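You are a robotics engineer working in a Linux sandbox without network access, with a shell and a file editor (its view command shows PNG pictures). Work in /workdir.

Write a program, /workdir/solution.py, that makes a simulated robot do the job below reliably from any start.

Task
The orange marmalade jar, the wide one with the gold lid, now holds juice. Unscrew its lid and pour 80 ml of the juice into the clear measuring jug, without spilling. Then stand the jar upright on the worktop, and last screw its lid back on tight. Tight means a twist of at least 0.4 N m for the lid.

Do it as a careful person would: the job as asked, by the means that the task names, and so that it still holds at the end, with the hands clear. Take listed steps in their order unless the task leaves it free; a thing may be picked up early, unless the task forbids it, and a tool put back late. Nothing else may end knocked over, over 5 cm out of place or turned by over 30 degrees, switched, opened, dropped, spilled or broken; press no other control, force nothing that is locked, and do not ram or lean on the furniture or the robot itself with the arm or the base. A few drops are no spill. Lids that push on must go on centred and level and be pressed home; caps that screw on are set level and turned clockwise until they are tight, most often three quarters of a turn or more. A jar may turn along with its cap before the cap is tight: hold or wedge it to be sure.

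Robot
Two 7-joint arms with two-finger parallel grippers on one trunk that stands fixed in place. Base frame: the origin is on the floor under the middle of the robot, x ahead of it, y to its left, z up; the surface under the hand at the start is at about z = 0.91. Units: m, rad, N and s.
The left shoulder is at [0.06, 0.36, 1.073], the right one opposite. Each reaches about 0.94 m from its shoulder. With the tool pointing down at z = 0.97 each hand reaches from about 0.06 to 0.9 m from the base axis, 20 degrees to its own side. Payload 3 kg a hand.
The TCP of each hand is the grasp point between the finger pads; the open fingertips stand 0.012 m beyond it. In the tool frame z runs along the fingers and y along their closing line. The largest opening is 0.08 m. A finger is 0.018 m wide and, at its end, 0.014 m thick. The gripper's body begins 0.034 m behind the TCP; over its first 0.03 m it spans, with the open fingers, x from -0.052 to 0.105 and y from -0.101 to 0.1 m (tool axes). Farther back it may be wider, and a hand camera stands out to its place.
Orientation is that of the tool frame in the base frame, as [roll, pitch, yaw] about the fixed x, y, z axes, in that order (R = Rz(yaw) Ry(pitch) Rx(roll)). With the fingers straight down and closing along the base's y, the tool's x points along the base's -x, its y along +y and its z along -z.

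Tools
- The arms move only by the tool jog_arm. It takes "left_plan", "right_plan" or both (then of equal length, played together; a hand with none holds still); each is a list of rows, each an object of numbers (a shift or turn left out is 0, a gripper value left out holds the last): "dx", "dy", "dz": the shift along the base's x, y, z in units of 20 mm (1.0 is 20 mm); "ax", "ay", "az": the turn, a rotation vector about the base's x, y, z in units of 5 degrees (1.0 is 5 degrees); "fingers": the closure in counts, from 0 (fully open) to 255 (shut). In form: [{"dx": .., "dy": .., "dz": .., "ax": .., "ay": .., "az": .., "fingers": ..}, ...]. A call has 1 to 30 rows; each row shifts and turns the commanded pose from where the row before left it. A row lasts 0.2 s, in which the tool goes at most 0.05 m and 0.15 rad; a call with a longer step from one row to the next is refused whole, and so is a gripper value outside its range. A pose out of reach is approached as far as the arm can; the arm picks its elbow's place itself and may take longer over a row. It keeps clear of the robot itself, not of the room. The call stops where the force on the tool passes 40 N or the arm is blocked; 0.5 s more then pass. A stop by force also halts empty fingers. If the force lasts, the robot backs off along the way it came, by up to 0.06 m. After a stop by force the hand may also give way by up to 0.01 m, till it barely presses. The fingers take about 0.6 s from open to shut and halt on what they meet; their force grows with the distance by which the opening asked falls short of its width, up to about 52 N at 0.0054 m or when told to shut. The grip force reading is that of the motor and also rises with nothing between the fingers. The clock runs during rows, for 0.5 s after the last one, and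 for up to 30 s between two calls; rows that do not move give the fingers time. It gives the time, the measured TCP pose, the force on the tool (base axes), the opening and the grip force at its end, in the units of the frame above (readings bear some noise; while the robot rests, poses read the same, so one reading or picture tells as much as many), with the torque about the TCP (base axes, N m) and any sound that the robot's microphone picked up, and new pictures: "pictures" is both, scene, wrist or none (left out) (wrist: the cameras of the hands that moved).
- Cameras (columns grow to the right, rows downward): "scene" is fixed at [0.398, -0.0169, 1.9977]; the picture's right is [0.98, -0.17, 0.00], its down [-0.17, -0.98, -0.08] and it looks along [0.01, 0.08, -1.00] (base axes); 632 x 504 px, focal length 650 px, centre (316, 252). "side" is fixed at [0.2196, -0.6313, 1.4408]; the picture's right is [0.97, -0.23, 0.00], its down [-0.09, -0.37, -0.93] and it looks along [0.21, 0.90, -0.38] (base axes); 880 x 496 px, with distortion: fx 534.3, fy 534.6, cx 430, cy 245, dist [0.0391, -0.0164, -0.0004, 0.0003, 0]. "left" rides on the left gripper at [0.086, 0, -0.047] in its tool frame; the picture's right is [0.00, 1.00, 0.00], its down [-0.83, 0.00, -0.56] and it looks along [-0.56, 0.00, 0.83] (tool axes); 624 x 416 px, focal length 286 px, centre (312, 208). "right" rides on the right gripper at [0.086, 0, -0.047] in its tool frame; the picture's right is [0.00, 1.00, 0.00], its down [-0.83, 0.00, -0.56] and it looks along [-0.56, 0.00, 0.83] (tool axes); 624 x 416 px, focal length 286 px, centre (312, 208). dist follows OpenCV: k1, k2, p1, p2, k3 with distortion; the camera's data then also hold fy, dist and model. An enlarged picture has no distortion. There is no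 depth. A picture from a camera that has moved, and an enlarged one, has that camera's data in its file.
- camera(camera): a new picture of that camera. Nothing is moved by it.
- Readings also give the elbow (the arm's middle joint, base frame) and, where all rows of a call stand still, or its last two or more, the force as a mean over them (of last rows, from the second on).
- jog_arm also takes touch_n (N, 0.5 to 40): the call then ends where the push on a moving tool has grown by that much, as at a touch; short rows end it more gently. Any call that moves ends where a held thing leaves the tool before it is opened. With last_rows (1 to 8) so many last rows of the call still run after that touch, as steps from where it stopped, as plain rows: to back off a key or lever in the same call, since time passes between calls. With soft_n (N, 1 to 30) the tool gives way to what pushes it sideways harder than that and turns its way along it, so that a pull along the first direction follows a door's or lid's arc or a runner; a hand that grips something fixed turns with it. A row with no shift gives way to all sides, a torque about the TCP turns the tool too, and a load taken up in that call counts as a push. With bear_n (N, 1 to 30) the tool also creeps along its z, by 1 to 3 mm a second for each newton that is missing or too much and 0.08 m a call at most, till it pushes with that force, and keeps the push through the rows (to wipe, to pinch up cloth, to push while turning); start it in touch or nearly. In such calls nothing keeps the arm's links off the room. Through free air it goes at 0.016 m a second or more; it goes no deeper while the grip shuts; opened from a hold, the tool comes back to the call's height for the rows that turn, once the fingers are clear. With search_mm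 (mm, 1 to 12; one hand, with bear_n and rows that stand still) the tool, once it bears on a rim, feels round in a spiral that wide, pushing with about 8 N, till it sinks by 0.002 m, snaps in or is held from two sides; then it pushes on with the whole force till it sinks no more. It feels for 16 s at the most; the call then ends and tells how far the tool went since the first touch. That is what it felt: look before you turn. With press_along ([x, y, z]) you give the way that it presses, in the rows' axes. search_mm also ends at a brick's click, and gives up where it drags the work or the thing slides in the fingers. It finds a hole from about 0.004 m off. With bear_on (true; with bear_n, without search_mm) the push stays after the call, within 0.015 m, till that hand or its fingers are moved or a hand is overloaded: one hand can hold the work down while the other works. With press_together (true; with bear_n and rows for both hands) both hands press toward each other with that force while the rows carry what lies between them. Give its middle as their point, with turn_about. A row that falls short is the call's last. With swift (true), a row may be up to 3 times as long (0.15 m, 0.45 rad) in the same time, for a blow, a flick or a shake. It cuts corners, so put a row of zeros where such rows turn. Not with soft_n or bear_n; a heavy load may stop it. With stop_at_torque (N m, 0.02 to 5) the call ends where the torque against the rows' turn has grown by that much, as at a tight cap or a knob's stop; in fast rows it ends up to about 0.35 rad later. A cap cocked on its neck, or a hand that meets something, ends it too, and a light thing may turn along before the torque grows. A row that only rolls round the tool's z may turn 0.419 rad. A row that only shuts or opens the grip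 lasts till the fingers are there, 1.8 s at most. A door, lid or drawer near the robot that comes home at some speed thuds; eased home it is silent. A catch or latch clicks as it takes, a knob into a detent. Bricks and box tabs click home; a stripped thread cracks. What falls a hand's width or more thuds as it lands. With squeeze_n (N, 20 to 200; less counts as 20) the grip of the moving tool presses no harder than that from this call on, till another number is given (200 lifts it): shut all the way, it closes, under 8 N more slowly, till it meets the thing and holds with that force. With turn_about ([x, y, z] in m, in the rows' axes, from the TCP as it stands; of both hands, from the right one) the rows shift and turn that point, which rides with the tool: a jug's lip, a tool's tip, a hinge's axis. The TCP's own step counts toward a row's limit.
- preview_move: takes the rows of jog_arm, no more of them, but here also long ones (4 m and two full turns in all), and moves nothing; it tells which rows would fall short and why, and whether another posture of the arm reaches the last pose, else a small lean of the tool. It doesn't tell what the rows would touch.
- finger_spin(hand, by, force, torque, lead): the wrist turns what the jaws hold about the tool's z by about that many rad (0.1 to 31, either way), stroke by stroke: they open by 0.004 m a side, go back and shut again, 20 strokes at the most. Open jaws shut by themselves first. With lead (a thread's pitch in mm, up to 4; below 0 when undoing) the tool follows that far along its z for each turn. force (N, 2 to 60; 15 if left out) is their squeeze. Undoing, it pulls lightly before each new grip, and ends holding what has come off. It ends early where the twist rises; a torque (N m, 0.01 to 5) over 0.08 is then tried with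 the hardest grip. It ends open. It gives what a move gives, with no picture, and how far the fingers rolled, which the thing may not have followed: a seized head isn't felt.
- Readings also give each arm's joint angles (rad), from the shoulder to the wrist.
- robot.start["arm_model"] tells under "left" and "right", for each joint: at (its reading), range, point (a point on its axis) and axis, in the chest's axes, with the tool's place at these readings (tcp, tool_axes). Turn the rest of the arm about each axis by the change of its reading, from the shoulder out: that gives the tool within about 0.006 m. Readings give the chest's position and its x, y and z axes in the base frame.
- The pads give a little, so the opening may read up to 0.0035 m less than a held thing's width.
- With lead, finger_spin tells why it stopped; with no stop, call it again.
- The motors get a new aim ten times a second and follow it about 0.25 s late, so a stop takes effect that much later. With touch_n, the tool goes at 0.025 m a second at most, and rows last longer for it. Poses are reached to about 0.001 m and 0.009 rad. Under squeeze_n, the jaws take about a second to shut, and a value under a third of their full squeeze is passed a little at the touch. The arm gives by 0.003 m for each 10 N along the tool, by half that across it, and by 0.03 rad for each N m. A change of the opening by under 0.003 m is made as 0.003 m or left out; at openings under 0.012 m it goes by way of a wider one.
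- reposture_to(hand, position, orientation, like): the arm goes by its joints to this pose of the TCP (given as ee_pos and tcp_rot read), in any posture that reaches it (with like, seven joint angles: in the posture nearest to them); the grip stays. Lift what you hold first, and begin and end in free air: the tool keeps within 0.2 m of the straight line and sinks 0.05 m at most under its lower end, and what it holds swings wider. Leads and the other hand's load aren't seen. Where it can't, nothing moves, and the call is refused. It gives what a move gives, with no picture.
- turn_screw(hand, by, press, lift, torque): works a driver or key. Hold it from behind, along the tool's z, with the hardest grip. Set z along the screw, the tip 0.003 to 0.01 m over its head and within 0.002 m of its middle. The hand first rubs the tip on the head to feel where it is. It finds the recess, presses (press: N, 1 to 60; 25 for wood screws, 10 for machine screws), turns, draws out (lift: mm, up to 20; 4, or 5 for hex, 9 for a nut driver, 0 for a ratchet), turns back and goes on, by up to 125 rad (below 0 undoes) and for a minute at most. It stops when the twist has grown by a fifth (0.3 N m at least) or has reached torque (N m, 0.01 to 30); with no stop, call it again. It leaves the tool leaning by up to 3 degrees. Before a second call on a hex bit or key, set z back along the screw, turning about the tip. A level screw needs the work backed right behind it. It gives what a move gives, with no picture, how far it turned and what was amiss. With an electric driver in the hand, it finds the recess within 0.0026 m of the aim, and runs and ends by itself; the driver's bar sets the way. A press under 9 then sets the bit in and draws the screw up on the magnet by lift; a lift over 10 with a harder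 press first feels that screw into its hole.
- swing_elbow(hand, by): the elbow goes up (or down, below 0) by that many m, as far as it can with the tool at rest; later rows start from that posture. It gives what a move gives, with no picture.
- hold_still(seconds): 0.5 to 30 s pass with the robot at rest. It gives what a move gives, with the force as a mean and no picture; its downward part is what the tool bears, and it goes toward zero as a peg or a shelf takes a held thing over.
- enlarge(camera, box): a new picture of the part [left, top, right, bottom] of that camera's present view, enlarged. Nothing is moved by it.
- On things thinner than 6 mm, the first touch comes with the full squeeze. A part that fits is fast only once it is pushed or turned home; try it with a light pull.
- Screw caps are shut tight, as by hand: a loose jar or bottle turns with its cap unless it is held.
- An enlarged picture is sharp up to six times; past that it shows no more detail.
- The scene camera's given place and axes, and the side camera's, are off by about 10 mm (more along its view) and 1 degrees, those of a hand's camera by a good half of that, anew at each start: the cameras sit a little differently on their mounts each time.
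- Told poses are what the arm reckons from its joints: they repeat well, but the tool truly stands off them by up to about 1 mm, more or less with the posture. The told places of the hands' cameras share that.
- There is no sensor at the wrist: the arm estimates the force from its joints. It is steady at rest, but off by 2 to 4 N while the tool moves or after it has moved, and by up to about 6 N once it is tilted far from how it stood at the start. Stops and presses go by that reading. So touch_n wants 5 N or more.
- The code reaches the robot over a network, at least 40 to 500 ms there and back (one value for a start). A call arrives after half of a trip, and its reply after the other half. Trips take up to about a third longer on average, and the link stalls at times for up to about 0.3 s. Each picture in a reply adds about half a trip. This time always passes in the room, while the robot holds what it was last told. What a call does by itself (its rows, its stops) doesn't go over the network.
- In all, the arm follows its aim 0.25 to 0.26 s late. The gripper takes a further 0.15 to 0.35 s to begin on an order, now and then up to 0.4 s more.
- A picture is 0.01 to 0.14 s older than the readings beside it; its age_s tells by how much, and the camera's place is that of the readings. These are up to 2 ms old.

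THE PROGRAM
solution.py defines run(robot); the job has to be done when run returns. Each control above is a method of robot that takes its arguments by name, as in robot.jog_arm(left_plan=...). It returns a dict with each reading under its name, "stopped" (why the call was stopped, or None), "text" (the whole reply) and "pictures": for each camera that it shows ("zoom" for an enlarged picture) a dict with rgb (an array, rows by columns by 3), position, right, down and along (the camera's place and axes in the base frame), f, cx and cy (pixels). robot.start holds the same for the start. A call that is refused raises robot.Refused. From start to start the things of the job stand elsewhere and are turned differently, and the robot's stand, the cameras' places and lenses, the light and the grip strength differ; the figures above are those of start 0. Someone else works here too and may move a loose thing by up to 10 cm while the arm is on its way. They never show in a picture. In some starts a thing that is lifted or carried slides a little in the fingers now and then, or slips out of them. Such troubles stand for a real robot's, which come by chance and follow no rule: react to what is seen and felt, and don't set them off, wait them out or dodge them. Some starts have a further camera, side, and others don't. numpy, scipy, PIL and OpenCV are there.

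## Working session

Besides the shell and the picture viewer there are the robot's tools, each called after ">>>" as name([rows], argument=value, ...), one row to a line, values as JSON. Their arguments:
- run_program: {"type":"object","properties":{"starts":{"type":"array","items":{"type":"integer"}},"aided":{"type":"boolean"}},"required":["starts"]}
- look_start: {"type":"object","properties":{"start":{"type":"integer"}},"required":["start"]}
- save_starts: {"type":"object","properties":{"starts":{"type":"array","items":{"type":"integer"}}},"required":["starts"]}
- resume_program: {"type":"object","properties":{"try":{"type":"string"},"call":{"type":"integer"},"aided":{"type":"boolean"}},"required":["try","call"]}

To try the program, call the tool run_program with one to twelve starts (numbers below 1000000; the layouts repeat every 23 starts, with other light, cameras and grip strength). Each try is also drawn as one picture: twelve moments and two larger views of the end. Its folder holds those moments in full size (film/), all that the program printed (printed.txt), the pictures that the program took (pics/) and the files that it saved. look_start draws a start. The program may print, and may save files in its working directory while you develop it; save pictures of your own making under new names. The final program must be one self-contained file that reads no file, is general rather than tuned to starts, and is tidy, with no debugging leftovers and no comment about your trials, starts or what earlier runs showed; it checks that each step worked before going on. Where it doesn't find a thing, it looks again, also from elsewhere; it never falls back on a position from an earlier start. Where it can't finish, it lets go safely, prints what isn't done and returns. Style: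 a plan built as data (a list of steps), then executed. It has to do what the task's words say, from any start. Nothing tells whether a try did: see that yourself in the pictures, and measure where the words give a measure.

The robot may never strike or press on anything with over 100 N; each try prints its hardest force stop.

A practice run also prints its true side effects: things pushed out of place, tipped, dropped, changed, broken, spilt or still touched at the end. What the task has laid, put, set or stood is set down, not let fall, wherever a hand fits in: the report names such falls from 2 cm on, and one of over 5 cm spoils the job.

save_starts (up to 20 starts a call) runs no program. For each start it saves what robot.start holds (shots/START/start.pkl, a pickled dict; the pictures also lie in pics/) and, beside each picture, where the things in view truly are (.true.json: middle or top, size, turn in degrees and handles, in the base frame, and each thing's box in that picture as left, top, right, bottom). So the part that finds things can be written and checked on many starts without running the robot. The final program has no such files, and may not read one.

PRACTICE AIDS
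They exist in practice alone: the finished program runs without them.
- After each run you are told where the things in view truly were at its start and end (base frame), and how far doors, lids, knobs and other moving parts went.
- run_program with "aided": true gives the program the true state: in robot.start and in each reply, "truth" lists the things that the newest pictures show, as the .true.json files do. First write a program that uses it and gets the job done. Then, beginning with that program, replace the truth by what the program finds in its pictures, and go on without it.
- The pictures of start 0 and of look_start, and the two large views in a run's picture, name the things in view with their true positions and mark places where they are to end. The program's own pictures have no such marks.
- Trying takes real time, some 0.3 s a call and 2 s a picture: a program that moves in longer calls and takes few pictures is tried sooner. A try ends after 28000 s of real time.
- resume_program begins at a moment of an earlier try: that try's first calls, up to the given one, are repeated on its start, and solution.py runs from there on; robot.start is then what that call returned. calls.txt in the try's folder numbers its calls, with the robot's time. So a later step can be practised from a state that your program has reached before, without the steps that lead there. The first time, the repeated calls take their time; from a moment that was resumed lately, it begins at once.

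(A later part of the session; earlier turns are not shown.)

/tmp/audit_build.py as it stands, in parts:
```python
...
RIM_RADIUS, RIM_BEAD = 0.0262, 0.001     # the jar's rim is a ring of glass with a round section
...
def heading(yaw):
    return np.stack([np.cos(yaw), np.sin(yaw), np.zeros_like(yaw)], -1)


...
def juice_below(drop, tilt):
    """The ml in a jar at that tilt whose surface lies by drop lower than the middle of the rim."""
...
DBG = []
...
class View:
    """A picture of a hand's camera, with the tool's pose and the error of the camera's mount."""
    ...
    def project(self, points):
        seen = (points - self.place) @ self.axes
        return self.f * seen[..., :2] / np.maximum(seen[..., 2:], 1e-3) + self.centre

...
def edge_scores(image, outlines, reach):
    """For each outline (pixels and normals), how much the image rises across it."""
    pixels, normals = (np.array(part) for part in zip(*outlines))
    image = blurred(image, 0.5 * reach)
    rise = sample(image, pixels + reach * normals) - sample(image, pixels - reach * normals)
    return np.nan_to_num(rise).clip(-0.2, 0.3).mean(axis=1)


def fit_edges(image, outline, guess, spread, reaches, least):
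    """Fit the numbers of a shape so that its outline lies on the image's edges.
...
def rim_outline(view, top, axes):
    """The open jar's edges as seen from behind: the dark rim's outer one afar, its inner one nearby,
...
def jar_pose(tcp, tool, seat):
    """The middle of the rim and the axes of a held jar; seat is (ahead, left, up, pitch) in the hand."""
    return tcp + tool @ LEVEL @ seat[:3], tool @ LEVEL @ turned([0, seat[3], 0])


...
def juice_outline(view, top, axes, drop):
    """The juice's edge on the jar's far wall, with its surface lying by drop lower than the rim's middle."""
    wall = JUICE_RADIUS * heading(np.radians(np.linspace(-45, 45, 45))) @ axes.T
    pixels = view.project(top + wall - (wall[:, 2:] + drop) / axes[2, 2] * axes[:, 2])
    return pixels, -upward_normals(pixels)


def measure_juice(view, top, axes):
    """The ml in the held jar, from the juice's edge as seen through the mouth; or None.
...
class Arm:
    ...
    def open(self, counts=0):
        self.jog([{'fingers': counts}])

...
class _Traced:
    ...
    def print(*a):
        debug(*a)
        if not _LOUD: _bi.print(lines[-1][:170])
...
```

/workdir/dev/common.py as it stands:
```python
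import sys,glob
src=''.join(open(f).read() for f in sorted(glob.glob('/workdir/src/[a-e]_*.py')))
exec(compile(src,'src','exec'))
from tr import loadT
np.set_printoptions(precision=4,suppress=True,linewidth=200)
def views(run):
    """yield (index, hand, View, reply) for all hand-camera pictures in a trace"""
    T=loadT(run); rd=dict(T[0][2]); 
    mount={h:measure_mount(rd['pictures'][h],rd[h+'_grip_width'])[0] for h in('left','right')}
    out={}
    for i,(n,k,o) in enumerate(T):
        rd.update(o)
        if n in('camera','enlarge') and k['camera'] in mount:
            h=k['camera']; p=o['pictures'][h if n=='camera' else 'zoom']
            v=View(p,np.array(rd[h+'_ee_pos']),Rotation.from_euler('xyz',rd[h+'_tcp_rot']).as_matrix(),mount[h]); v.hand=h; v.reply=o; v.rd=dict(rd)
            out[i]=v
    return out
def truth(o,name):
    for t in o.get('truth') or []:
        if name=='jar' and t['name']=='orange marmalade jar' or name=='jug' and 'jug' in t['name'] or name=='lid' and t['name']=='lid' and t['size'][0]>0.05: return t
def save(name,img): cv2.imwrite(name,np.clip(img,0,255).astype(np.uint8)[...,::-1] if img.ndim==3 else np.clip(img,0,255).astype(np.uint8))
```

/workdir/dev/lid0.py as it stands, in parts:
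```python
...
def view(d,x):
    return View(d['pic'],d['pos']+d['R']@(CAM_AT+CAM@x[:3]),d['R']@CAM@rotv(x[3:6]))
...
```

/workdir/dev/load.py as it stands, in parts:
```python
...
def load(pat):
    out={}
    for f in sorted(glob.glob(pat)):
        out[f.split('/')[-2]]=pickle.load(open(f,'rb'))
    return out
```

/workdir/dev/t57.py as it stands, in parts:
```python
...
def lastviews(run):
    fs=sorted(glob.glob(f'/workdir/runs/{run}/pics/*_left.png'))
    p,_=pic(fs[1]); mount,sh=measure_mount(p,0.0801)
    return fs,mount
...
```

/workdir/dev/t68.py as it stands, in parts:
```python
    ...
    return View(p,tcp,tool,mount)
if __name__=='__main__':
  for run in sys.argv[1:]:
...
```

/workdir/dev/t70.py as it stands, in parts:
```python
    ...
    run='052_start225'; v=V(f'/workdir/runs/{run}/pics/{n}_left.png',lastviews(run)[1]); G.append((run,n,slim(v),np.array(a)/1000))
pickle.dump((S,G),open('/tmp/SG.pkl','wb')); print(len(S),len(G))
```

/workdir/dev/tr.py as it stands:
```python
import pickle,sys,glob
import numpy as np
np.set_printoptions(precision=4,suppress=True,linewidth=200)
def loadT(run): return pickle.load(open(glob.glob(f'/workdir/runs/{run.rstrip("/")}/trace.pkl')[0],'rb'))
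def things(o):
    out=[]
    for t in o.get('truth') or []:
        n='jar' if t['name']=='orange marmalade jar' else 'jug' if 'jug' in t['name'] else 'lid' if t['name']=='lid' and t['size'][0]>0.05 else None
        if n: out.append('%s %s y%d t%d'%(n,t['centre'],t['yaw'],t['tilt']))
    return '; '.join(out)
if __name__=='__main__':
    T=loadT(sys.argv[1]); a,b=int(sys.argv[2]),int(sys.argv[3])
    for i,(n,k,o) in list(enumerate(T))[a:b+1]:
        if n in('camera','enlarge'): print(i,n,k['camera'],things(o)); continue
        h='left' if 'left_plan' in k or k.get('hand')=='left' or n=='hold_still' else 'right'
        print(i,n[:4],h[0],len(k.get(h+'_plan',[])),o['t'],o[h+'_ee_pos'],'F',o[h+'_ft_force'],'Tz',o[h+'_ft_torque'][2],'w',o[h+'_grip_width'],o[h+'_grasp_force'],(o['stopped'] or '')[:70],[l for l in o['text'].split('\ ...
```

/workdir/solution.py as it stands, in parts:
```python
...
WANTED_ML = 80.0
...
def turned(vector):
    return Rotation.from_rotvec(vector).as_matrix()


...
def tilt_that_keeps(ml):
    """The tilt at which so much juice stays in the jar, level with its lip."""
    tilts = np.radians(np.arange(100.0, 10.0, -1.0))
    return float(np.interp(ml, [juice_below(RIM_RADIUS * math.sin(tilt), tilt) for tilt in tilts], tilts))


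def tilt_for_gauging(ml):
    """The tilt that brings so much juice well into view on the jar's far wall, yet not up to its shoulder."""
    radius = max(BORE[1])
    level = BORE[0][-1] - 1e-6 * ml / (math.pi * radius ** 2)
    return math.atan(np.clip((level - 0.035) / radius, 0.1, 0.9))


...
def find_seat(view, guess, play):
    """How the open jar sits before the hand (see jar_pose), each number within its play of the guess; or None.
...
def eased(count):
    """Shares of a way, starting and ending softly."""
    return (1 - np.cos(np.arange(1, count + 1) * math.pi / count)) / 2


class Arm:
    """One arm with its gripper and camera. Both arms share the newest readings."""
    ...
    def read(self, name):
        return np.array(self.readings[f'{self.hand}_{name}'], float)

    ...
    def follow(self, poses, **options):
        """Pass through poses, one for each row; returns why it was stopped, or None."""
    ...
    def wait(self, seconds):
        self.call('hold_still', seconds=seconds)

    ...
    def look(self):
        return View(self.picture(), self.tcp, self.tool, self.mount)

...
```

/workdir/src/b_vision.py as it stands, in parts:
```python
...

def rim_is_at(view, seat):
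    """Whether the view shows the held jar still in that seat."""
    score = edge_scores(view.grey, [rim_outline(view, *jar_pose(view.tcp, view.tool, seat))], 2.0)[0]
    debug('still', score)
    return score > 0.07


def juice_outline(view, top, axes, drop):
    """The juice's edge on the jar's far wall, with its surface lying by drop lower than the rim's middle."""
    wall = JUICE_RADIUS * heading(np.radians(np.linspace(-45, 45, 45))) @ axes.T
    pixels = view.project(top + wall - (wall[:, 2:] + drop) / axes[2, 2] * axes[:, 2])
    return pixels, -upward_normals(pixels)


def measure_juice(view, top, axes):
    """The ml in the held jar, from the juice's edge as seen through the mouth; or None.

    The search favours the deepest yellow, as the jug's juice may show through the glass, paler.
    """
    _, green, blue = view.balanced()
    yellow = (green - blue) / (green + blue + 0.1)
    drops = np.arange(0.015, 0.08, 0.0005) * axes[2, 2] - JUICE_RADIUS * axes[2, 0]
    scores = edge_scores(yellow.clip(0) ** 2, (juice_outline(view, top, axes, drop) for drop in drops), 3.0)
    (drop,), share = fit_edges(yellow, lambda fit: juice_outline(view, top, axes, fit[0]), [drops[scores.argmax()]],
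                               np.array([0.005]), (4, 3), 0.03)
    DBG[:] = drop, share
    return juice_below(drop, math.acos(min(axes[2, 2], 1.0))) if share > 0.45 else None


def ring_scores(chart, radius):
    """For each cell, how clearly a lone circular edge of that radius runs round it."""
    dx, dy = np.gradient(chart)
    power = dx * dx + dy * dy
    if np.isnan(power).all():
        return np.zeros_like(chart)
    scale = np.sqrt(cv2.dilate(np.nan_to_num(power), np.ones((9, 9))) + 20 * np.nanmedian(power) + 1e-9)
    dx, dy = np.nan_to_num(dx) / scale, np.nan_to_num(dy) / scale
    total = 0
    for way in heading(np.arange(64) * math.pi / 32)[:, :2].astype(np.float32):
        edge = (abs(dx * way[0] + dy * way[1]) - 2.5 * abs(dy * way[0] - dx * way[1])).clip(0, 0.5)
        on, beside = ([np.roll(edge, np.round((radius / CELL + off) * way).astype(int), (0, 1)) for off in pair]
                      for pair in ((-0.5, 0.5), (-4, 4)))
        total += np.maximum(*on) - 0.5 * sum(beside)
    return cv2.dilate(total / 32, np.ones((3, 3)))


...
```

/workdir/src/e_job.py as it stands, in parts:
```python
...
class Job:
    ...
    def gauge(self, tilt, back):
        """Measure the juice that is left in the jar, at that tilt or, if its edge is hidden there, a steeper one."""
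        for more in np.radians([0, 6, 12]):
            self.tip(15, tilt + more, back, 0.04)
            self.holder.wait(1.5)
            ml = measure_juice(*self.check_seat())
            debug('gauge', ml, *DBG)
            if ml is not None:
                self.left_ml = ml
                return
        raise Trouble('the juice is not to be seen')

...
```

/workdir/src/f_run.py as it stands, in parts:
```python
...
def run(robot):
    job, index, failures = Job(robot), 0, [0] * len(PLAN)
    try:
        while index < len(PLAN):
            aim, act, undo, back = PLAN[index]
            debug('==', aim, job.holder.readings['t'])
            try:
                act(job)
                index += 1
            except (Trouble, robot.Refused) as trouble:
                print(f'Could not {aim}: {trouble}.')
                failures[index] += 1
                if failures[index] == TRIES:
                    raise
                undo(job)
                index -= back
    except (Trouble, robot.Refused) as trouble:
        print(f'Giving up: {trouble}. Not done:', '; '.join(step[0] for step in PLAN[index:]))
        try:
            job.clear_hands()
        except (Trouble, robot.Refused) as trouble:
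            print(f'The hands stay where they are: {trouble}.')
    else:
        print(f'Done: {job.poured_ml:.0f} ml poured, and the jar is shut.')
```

```bash
cd /workdir/dev; cat > t71.py <<'E'
from common import *
import pickle
debug=lambda *a:None
S,G=pickle.load(open('/tmp/SG.pkl','rb'))
def un(s):
    rgb,f,c,place,axes,tcp,tool=s; v=View(dict(rgb=rgb,f=f,cx=c[0]+.5,cy=c[1]+.5),tcp,tool,np.zeros(6)); v.place=place; v.axes=axes; return v
if __name__=='__main__':
    rows=[]
    for run,i,s,a,b in S:
        v=un(s)
        def ol(d): return rim_outline(v,*jar_pose(v.tcp,v.tool,a+np.r_[d,0]))
        d,sh=fit_edges(v.grey,ol,np.zeros(3),np.full(3,0.003),(4,3,2),0.06)
        p0,n=ol(np.zeros(3)); px=np.sqrt(np.mean(((ol(d)[0]-p0)*n).sum(1)**2))
        p1=rim_outline(v,*jar_pose(v.tcp,v.tool,b))[0]; px1=np.sqrt(np.mean(((p1-p0)*n).sum(1)**2))
        sc=edge_scores(v.grey,[ol(np.array([x,0,0])) for x in(-.001,0,.001)],2.0)
        rows.append((px,run,i,sh,1000*d,px1,1000*(b-a)[3],sc))
    rows.sort(key=lambda r:-r[0])
    for r in rows[:34]: print('%.2f %s %d sh %.2f d %s | next %.2f pitch %.0f'%(r[0],r[1],r[2],r[3],r[4].round(2),r[5],r[6]),r[7].round(2))
    print('low share',[(r[1],r[2],round(r[3],2),round(r[0],2),round(r[5],1)) for r in sorted(rows,key=lambda r:r[3])[:10]])
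    print('slid later',[(r[1][4:],r[2],round(r[0],2),round(r[5],1),round(r[6])) for r in rows[34:] if r[5]>1])
    print(np.percentile([r[0] for r in rows],[10,50,75]))
E
python3 t71.py | sed 's/np.float64//g'; cat > t72.py <<'E'
from t71 import *
rows=[]
for run,i,s,a in G:
    v=un(s); top,axes=jar_pose(v.tcp,v.tool,a); ml=measure_juice(v,top,axes); drop,share=DBG
    px=juice_outline(v,top,axes,drop)[0]
    rim=v.project(top+(RIM_RADIUS-RIM_BEAD)*heading(np.linspace(2,2*math.pi-2,30))@axes.T); rim=rim[rim[:,0].argsort()]
    clear=np.interp(px[:,0],*rim.T)-px[:,1]
    rows.append((clear[22],run,i,(clear>4).mean(),share,math.degrees(math.acos(axes[2,2])),juice_below(drop,math.acos(axes[2,2]))))
rows.sort()
for r in rows[:45]: print('%.1f %s %d vis %.2f share %.2f tilt %.0f ml %.1f'%r)
print(np.percentile([r[0] for r in rows],[10,25,50,75,90])); print([(r[1],r[2],round(r[0]),round(r[4],2)) for r in rows[45:] if r[4]<.75])
E
python3 t72.py| sed 's/np.float64//g'
```

```text
4.64 052_start234 128 sh 0.16 d [-0.34  0.65 -1.49] | next 21.88 pitch -73 [ 0.01 -0.    0.01]
3.90 038_start42 157 sh 0.47 d [-0.16  0.08 -1.2 ] | next 4.41 pitch -28 [0.09 0.02 0.02]
3.86 042_start78 92 sh 0.44 d [-0.1   0.07 -1.56] | next 4.33 pitch -36 [0.09 0.08 0.07]
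3.63 042_start78 110 sh 0.44 d [-1.66  0.16 -0.05] | next 5.56 pitch -43 [0.15 0.14 0.11]
3.43 041_start61 84 sh 0.43 d [-1.43 -0.02  0.38] | next 3.25 pitch -38 [0.14 0.12 0.12]
2.91 043_start93 92 sh 0.22 d [-0.46 -0.14  1.21] | next 15.41 pitch -43 [0.01 0.   0.01]
2.84 046_start107 93 sh 0.41 d [ 1.39  0.02 -0.38] | next 3.85 pitch -53 [0.01 0.03 0.1 ]
2.23 047_start114 106 sh 0.57 d [ 0.19  0.19 -1.05] | next 3.79 pitch -52 [ 0.07  0.04 -0.01]
2.14 047_start111 91 sh 0.46 d [ 0.63  0.02 -0.07] | next 5.97 pitch -47 [0.1  0.11 0.16]
2.05 046_start102 106 sh 0.34 d [-0.35  0.03 -0.49] | next 4.11 pitch 5 [0.03 0.01 0.1 ]
1.83 041_start62 82 sh 0.20 d [ 1.09  0.34 -0.96] | next 15.66 pitch -34 [0.02 0.02 0.01]
1.53 047_start117 98 sh 0.59 d [ 0.32 -0.26 -0.55] | next 0.03 pitch 0 [0.16 0.22 0.1 ]
1.48 038_start1072 95 sh 0.58 d [-0.57 -0.    0.01] | next 0.20 pitch -3 [0.18 0.21 0.12]
1.42 047_start111 109 sh 0.44 d [-0.38  0.19  0.15] | next 3.13 pitch -29 [0.16 0.14 0.12]
1.37 047_start115 83 sh 0.50 d [ 0.19  0.22 -0.46] | next 0.19 pitch -2 [0.13 0.21 0.1 ]
1.37 038_start1072 104 sh 0.51 d [-0.52  0.    0.  ] | next 0.06 pitch -0 [0.11 0.16 0.1 ]
1.30 039_start56 89 sh 0.63 d [-0.5  -0.17  0.02] | next 0.21 pitch -2 [0.16 0.24 0.15]
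1.28 038_start1037 96 sh 0.63 d [ 0.52  0.43 -0.64] | next 0.08 pitch -0 [0.17 0.22 0.16]
1.10 047_start113 98 sh 0.62 d [ 0.35  0.19 -0.3 ] | next 1.32 pitch -12 [0.08 0.19 0.17]
1.09 042_start73 98 sh 0.61 d [ 0.3  -0.28 -0.59] | next 0.18 pitch -3 [0.16 0.23 0.15]
1.05 042_start82 98 sh 0.56 d [-0.02  0.32  0.15] | next 0.37 pitch -4 [0.07 0.18 0.13]
1.03 038_start1062 114 sh 0.64 d [ 0.21 -0.21 -0.35] | next 3.05 pitch -34 [0.15 0.22 0.12]
0.98 042_start77 108 sh 0.60 d [-0.16  0.34  0.26] | next 0.14 pitch 0 [0.07 0.14 0.1 ]
0.96 041_start65 97 sh 0.61 d [-0.36 -0.04 -0.02] | next 0.16 pitch -2 [0.17 0.22 0.11]
0.85 039_start59 90 sh 0.59 d [-0.4   0.18  0.04] | next 0.18 pitch -4 [0.16 0.2  0.12]
0.83 046_start100 108 sh 0.60 d [ 0.25 -0.08 -0.43] | next 4.75 pitch -29 [0.12 0.15 0.1 ]
0.81 041_start65 106 sh 0.50 d [-0.31  0.03  0.  ] | next 0.05 pitch 0 [0.11 0.15 0.09]
0.77 052_start234 156 sh 0.57 d [ 0.36 -0.05 -0.12] | next 3.71 pitch 29 [0.02 0.13 0.16]
0.76 047_start117 107 sh 0.59 d [ 0.16 -0.13 -0.27] | next 0.05 pitch 0 [0.08 0.18 0.1 ]
0.76 042_start72 84 sh 0.56 d [ 0.29 -0.21 -0.37] | next 0.21 pitch -4 [0.13 0.2  0.11]
0.76 038_start1016 97 sh 0.61 d [ 0.14 -0.2  -0.37] | next 0.36 pitch -4 [0.17 0.2  0.11]
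0.72 046_start96 98 sh 0.61 d [-0.25 -0.12 -0.04] | next 0.21 pitch -4 [0.16 0.21 0.14]
0.70 039_start56 98 sh 0.60 d [-0.31 -0.12  0.1 ] | next 0.15 pitch 1 [0.11 0.2  0.15]
0.69 038_start1062 123 sh 0.65 d [ 0.12 -0.13 -0.23] | next 8.06 pitch -61 [0.12 0.17 0.09]
low share [('052_start234', 128, (0.16), (4.64), (21.9)), ('041_start62', 82, (0.2), (1.83), (15.7)), ('043_start93', 92, (0.22), (2.91), (15.4)), ('038_start42', 172, (0.33), (0.59), (7.7)), ('046_start102', 106, (0.34), (2.05), (4.1)), ('046_start107', 93, (0.41), (2.84), (3.9)), ('041_start61', 84, (0.43), (3.43), (3.2)), ('042_start78', 92, (0.44), (3.86), (4.3)), ('042_start78', 110, (0.44), (3.63), (5.6)), ('047_start111', 109, (0.44), (1.42), (3.1))]
slid later [('start78', 83, (0.67), (4.8), -69), ('start42', 172, (0.59), (7.7), -59), ('start75', 98, (0.54), (1.3), -14), ('start9', 112, (0.52), (1.7), -3), ('start86', 107, (0.48), (2.4), -16), ('start14', 103, (0.41), (4.7), -2), ('start225', 150, (0.33), (5.2), 3), ('start58', 95, (0.32), (1.3), -15), ('start61', 93, (0.31), (6.2), -59), ('start1051', 81, (0.31), (1.9), -9), ('start113', 116, (0.29), (5.3), -38), ('start61', 120, (0.27), (7.8), -28), ('start112', 107, (0.25), (3.3), -43), ('start92', 92, (0.24), (3.4), -42), ('start1016', 106, (0.24), (17.0), -42), ('start70', 116, (0.23), (2.1), -4), ('start42', 181, (0.22), (4.0), -36), ('start99', 100, (0.17), (2.6), -27), ('start91', 91, (0.16), (3.3), -5), ('start61', 111, (0.16), (5.4), -60), ('start91', 100, (0.13), (6.1), -6), ('start93', 107, (0.09), (3.7), 9), ('start51', 106, (0.06), (11.2), 2), ('start99', 91, (0.05), (2.3), -23)]
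[0.11   0.2565 0.5214]
-7.8 052_start225 159 vis 0.00 share 0.47 tilt 34 ml 59.4
9.1 038_start1002 112 vis 0.38 share 0.53 tilt 32 ml 78.6
9.2 041_start64 107 vis 0.38 share 0.53 tilt 36 ml 66.4
9.2 046_start102 128 vis 0.40 share 0.53 tilt 28 ml 88.7
11.0 038_start1044 97 vis 0.44 share 0.51 tilt 36 ml 67.9
13.2 039_start57 112 vis 0.47 share 0.51 tilt 41 ml 44.7
13.3 042_start72 100 vis 0.51 share 0.62 tilt 33 ml 75.4
14.5 042_start76 113 vis 0.56 share 0.71 tilt 32 ml 75.3
15.2 052_start225 148 vis 0.56 share 0.62 tilt 34 ml 96.4
15.6 041_start64 110 vis 0.56 share 0.67 tilt 42 ml 65.0
16.0 046_start102 119 vis 0.58 share 0.67 tilt 28 ml 105.6
16.5 043_start91 107 vis 0.60 share 0.69 tilt 27 ml 95.1
17.4 041_start64 84 vis 0.67 share 0.78 tilt 15 ml 146.6
17.5 039_start51 113 vis 0.62 share 0.73 tilt 29 ml 92.0
17.5 038_start1002 115 vis 0.58 share 0.62 tilt 39 ml 78.6
17.8 038_start1044 74 vis 0.67 share 0.76 tilt 16 ml 148.6
17.9 043_start88 131 vis 0.60 share 0.67 tilt 40 ml 48.5
18.0 038_start1044 100 vis 0.58 share 0.60 tilt 42 ml 68.2
18.4 039_start57 89 vis 0.69 share 0.73 tilt 15 ml 128.2
19.0 041_start67 123 vis 0.62 share 0.67 tilt 35 ml 69.4
19.8 041_start64 98 vis 0.64 share 0.76 tilt 36 ml 92.2
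20.0 038_start1044 88 vis 0.64 share 0.71 tilt 36 ml 89.8
20.2 038_start1002 103 vis 0.67 share 0.73 tilt 33 ml 104.6
20.8 039_start57 115 vis 0.62 share 0.60 tilt 47 ml 44.7
20.8 041_start67 114 vis 0.67 share 0.76 tilt 35 ml 75.2
20.9 043_start88 122 vis 0.67 share 0.76 tilt 39 ml 55.4
21.1 046_start96 114 vis 0.67 share 0.69 tilt 37 ml 62.7
21.1 039_start54 113 vis 0.67 share 0.71 tilt 34 ml 72.1
21.5 043_start88 113 vis 0.67 share 0.76 tilt 39 ml 56.2
21.5 043_start90 114 vis 0.69 share 0.73 tilt 31 ml 80.3
21.7 039_start59 106 vis 0.73 share 0.78 tilt 30 ml 86.4
22.0 038_start1034 111 vis 0.69 share 0.76 tilt 36 ml 65.2
22.2 041_start65 113 vis 0.71 share 0.76 tilt 28 ml 94.1
22.8 043_start85 99 vis 0.69 share 0.78 tilt 37 ml 63.3
22.9 040_start9 119 vis 0.71 share 0.76 tilt 36 ml 63.3
23.1 038_start1002 89 vis 0.80 share 0.76 tilt 15 ml 160.7
23.3 046_start102 110 vis 0.76 share 0.80 tilt 28 ml 122.5
23.8 042_start75 114 vis 0.71 share 0.76 tilt 36 ml 60.3
25.0 042_start72 91 vis 0.76 share 0.84 tilt 33 ml 104.5
25.9 043_start88 90 vis 0.84 share 0.87 tilt 15 ml 135.4
26.5 038_start1072 111 vis 0.76 share 0.82 tilt 35 ml 71.3
26.7 042_start72 77 vis 0.84 share 0.89 tilt 15 ml 158.8
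26.8 038_start1037 112 vis 0.80 share 0.73 tilt 27 ml 97.4
26.9 047_start114 90 vis 0.82 share 0.84 tilt 15 ml 134.3
27.1 038_start1044 103 vis 0.71 share 0.62 tilt 48 ml 67.5
[ 26.3035  40.2452  58.6748  81.6177 103.3461]
[('039_start57', 118, 29, (0.73)), ('043_start89', 115, 49, (0.67)), ('042_start82', 114, 49, (0.62)), ('042_start82', 117, 56, (0.6)), ('043_start89', 106, 60, (0.62)), ('042_start82', 105, 65, (0.67))]
```

```bash
cd /workdir; sed -n 112,130p runs/052_start225/calls.txt | tr '\n' ';'; cd dev; M=$(python3 -c "
from t57 import *
print(list(map(float,lastviews('052_start225')[1].round(6))))"); cd ..; cat src/[a-d]_*.py > solution.py; cat >> solution.py <<E

debug=lambda *a:None
def run(robot):
    s=dict(robot.start); s.update(robot.hold_still(seconds=0.5))
    a=Arm.__new__(Arm); a.robot,a.readings,a.hand,a.mount=robot,s,'left',np.array($M)
    seat=np.array([9.8,-.8,45.5,14.2])/1000
    for k in range(4):
        v=a.look(); seat=find_seat(v,seat,(0.012,0,0.014,0.2)); top,axes=jar_pose(v.tcp,v.tool,seat); ml=measure_juice(v,top,axes)
        print(np.round(1000*seat,1),round(math.degrees(math.acos(axes[2,2])),1),ml,DBG[1])
        R=turned(math.radians(6)*-a.tool[:,1]); a.follow([(a.tcp,turned(x*math.radians(6)*-a.tool[:,1])@a.tool) for x in eased(5)]); a.wait(2)
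E
```

```text
112 256.0 s jog_arm;113 258.3 s jog_arm;114 263.2 s hold_still;115 266.2 s jog_arm;116 268.8 s jog_arm;117 271.3 s hold_still;118 271.8 s camera;119 275.5 s jog_arm;120 275.9 s camera;121 280.7 s jog_arm;122 282.7 s jog_arm;123 287.7 s hold_still;124 290.8 s jog_arm;125 293.9 s jog_arm;126 296.3 s hold_still;127 296.8 s camera;128 299.9 s jog_arm;129 301.2 s jog_arm;130 301.8 s camera;
```

>>> resume_program(try="052_start225", call=126)

```text
start 225: the program ran to its end; ended at 322 s after 13 calls; force stops 0; side effects: jam jar tipped; jam jar is still touched; picture: runs/053_start225/film.png
truly, at the start (base frame, m): orange marmalade jar middle [0.329, -0.02, 0.961], turned -61.0 degrees; measuring jug middle [0.352, 0.158, 0.982], turned -23.0 degrees; main worktop top [0.74, 0.136, 0.91], turned 90.0 degrees; lid middle [0.615, -0.249, 1.004], turned 110.0 degrees; spice jar middle [0.615, -0.249, 0.96], turned 110.0 degrees; salt shaker middle [0.7, -0.319, 0.954], turned 90.0 degrees; blender rotor middle [0.693, -0.096, 0.942], turned to 0.0 degrees (shut 0.0, open 360.0); lid middle [0.329, -0.02, 1.009], turned -61.0 degrees
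truly, at the end (base frame, m): orange marmalade jar middle [0.346, 0.169, 1.169], turned -29.0 degrees; measuring jug middle [0.352, 0.158, 0.982], turned -23.0 degrees; main worktop top [0.74, 0.136, 0.91], turned 90.0 degrees; blender plug middle [0.63, 0.197, 0.978], turned 0.0 degrees; lid middle [0.615, -0.249, 1.004], turned 110.0 degrees
truly, parts that move: blender rotor turns from 0 (shut) to 360 (open) degrees: 0 at the start, 0 to 0 on the way, 0 at the end; front right burner knob turns from 0 (shut) to 245 (open) degrees: 230 at the start, 230 to 230 on the way, 230 at the end
[ 9.9 -0.8 45.5 14.1] 34.4 59.47263519657383 0.5111111111111111
[ 9.9 -0.7 45.5 12.9] 40.1 76.53854406151125 0.4888888888888889
[ 9.8 -0.8 45.5 14.5] 46.3 77.71425959487 0.6666666666666666
[ 9.8 -0.8 45.5 14.1] 52.2 73.84798904421591 0.6666666666666666
```

```bash
cd /workdir; cp dev/final_v3.py solution.py; python3 - <<'E'
p='/workdir/src/b_vision.py'; s=open(p).read()
old=s[s.index("def rim_is_at"):s.index("def juice_outline")]
new='''def rim_is_at(view, seat):
    """Whether the view shows the held jar in that seat, and not a millimetre further in or out."""
    seats = seat + np.outer([0, -1, 1], [0.001, 0, 0, 0])
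    scores = edge_scores(view.grey, (rim_outline(view, *jar_pose(view.tcp, view.tool, at)) for at in seats), 2.0)
    debug('still', scores)
    return scores[0] > max(0.07, *scores[1:])


'''
s=s.replace(old,new)
old=s[s.index("    DBG[:] = drop, share\n"):s.index("def ring_scores")]
new='''    near_rim = view.project(top - (RIM_RADIUS - RIM_BEAD) * axes[:, 0])
    in_sight = near_rim[1] - juice_outline(view, top, axes, drop)[0][:, 1].min()
    DBG[:] = drop, share, in_sight
    return juice_below(drop, math.acos(min(axes[2, 2], 1.0))) if share > 0.55 and in_sight > 15 else None


'''
s=s.replace(old,new)
s=s.replace('''    The search favours the deepest yellow, as the jug's juice may show through the glass, paler.
''','''    The search favours the deepest yellow, as the jug's juice may show through the glass, paler.
    The edge counts only where it stands well clear of the near rim.
''')
open(p,'w').write(s)
p='/workdir/src/e_job.py'; s=open(p).read()
s=s.replace("np.radians([0, 6, 12])","np.radians([0, 6, 12, 18])"); open(p,'w').write(s)
p='/workdir/src/f_run.py'; s=open(p).read()
s=s.replace('''        print(f'Done: {job.poured_ml:.0f} ml poured, and the jar is shut.')
''','''        verdict = 'Done' if job.poured_ml < WANTED_ML + 6 else 'Not done as asked, too much ran out'
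        print(f'{verdict}: {job.poured_ml:.0f} ml poured, and the jar is shut.')
''')
open(p,'w').write(s)
E
cd dev; cat > t73.py <<'E'
from t71 import *
import common
sc=[]
common.debug=lambda *a: sc.append(a[1])
res=[]
for run,i,s,a,b in S:
    v=un(s); ok=rim_is_at(v,a); p0,n=rim_outline(v,*jar_pose(v.tcp,v.tool,a)); p1=rim_outline(v,*jar_pose(v.tcp,v.tool,b))[0]
    res.append((ok,np.sqrt(np.mean(((p1-p0)*n).sum(1)**2)),sc[-1][0]-sc[-1][1:].max(),run,i,1000*(b-a)[3]))
print('flagged',[(r[3][4:],r[4],round(r[1],1),round(r[5])) for r in res if not r[0]])
print('still margins',np.sort([r[2] for r in res if r[1]<1])[:8].round(3),sum(r[1]<1 for r in res))
bad=[]
for run,i,s,a in G:
    v=un(s)
    if measure_juice(v,*jar_pose(v.tcp,v.tool,a)) is None: bad.append((run[4:],i,round(DBG[1],2),round(DBG[2])))
print(len(G),bad)
for ml in (100,120,130,150,175,200,230): print(ml,round(math.degrees(tilt_for_gauging(ml))+18),round(math.degrees(tilt_that_keeps(ml))))
E
python3 t73.py | sed 's/np.float64//g'
```

```text
flagged [('start42', 157, (4.4), -28), ('start42', 172, (7.7), -59), ('start51', 106, (11.2), 2), ('start61', 84, (3.2), -38), ('start62', 82, (15.7), -34), ('start75', 107, (0.1), 0), ('start78', 92, (4.3), -36), ('start78', 110, (5.6), -43), ('start93', 92, (15.4), -43), ('start102', 106, (4.1), 5), ('start107', 93, (3.9), -53), ('start111', 91, (6.0), -47), ('start111', 109, (3.1), -29), ('start114', 106, (3.8), -52), ('start234', 128, (21.9), -73), ('start234', 156, (3.7), 29)]
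still margins [-0.003  0.     0.006  0.008  0.014  0.015  0.016  0.02 ] 182
398 [('start1002', 112, (0.53), 10), ('start1044', 97, (0.51), 11), ('start57', 112, (0.51), 14), ('start64', 107, (0.53), 9), ('start72', 100, (0.62), 14), ('start102', 128, (0.53), 11), ('start225', 159, (0.47), -7)]
100 60 75
120 60 71
130 59 70
150 54 67
175 46 63
200 37 59
230 25 54
```

```bash
cd /workdir/dev; cat > t74.py <<'E'
from t71 import *
xs=np.array([0,-.0015,-.001,.001,.0012,.0015]); R=[]
for run,i,s,a,b in S:
    v=un(s); p0,n=rim_outline(v,*jar_pose(v.tcp,v.tool,a)); p1=rim_outline(v,*jar_pose(v.tcp,v.tool,b))[0]
    sc=edge_scores(v.grey,[rim_outline(v,*jar_pose(v.tcp,v.tool,a+[x,0,0,0])) for x in xs],2.0)
    R.append((np.sqrt(np.mean(((p1-p0)*n).sum(1)**2)),sc[0]-sc[1:],run,i,sc[0]))
M=np.array([r[1] for r in R if r[0]<1]); print(xs[1:]); print(np.sort(M,0)[:5].round(3)); print(np.sort([r[4] for r in R if r[0]<1])[:4])
for r in R:
    if r[1].min()<0: print(r[2],r[3],round(r[0],1),round(r[4],2),r[1].round(3))
E
python3 t74.py
```

```text
[-0.0015 -0.001   0.001   0.0012  0.0015]
[[ 0.052  0.02  -0.003  0.005  0.015]
 [ 0.062  0.03   0.     0.007  0.018]
 [ 0.07   0.031  0.006  0.009  0.022]
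 [ 0.073  0.036  0.008  0.015  0.022]
 [ 0.075  0.038  0.014  0.017  0.024]]
[0.1176 0.1302 0.1338 0.1339]
038_start42 157 4.4 0.02 [-0.05  -0.062  0.005  0.009  0.009]
038_start42 172 7.7 0.08 [ 0.04   0.022 -0.034 -0.031 -0.025]
039_start51 106 11.2 0.13 [ 0.123  0.053 -0.016 -0.013 -0.003]
041_start61 84 3.2 0.12 [ 0.01  -0.022 -0.002  0.005  0.021]
042_start75 107 0.1 0.12 [ 0.141  0.105 -0.003  0.007  0.022]
042_start78 92 4.3 0.08 [-0.008 -0.002  0.01   0.015  0.024]
042_start78 110 5.6 0.14 [ 0.007 -0.005  0.031  0.038  0.051]
043_start93 92 15.4 0.0 [-0.03  -0.01  -0.011 -0.018 -0.024]
046_start102 106 4.1 0.01 [-0.029 -0.023 -0.089 -0.119 -0.144]
046_start107 93 3.9 0.03 [-0.027  0.018 -0.069 -0.078 -0.087]
047_start111 91 6.0 0.11 [-0.031  0.007 -0.048 -0.053 -0.054]
047_start111 109 3.1 0.14 [ 0.068 -0.02   0.014  0.01   0.007]
047_start114 106 3.8 0.04 [-0.05  -0.036  0.053  0.051  0.047]
052_start234 128 21.9 -0.0 [-0.022 -0.012 -0.007 -0.008 -0.01 ]
052_start234 156 3.7 0.13 [ 0.126  0.113 -0.029 -0.044 -0.063]
```

```bash
cd /workdir; python3 - <<'E'
p='/workdir/src/b_vision.py'; s=open(p).read()
s=s.replace("seats = seat + np.outer([0, -1, 1], [0.001, 0, 0, 0])","seats = seat + np.outer([0, -0.001, 0.0015], [1, 0, 0, 0])")
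s=s.replace("in that seat, and not a millimetre further in or out.","in that seat, rather than a little further in or out.")
open(p,'w').write(s)
E
cd dev; python3 t73.py | sed 's/np.float64//g' | head -3; cd ..; python3 dev/build_final.py; cp solution.py dev/final_v4.py; md5sum solution.py; diff dev/final_v3.py solution.py
```

```text
flagged [('start42', 157, (4.4), -28), ('start42', 172, (7.7), -59), ('start51', 106, (11.2), 2), ('start61', 84, (3.2), -38), ('start62', 82, (15.7), -34), ('start78', 92, (4.3), -36), ('start78', 110, (5.6), -43), ('start93', 92, (15.4), -43), ('start102', 106, (4.1), 5), ('start107', 93, (3.9), -53), ('start111', 91, (6.0), -47), ('start111', 109, (3.1), -29), ('start114', 106, (3.8), -52), ('start234', 128, (21.9), -73), ('start234', 156, (3.7), 29)]
still margins [0.015 0.018 0.02  0.022 0.022 0.024 0.026 0.027] 182
398 [('start1002', 112, (0.53), 10), ('start1044', 97, (0.51), 11), ('start57', 112, (0.51), 14), ('start64', 107, (0.53), 9), ('start72', 100, (0.62), 14), ('start102', 128, (0.53), 11), ('start225', 159, (0.47), -7)]
unused ['_', '__init__', 'run']
long [] 1312
c8d9cb52a0c5c117bc595787163428d1  solution.py
350,352c350,353
<     """Whether the view shows the held jar still in that seat."""
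<     score = edge_scores(view.grey, [rim_outline(view, *jar_pose(view.tcp, view.tool, seat))], 2.0)[0]
<     return score > 0.07
---
>     """Whether the view shows the held jar in that seat, rather than a little further in or out."""
>     seats = seat + np.outer([0, -0.001, 0.0015], [1, 0, 0, 0])
>     scores = edge_scores(view.grey, (rim_outline(view, *jar_pose(view.tcp, view.tool, at)) for at in seats), 2.0)
>     return scores[0] > max(0.07, *scores[1:])
365a367
>     The edge counts only where it stands well clear of the near rim.
373c375,377
<     return juice_below(drop, math.acos(min(axes[2, 2], 1.0))) if share > 0.45 else None
---
>     near_rim = view.project(top - (RIM_RADIUS - RIM_BEAD) * axes[:, 0])
>     in_sight = near_rim[1] - juice_outline(view, top, axes, drop)[0][:, 1].min()
>     return juice_below(drop, math.acos(min(axes[2, 2], 1.0))) if share > 0.55 and in_sight > 15 else None
1073c1077
<         for more in np.radians([0, 6, 12]):
---
>         for more in np.radians([0, 6, 12, 18]):
1306c1310,1311
<         print(f'Done: {job.poured_ml:.0f} ml poured, and the jar is shut.')
---
>         verdict = 'Done' if job.poured_ml < WANTED_ML + 6 else 'Not done as asked, too much ran out'
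>         print(f'{verdict}: {job.poured_ml:.0f} ml poured, and the jar is shut.')
```

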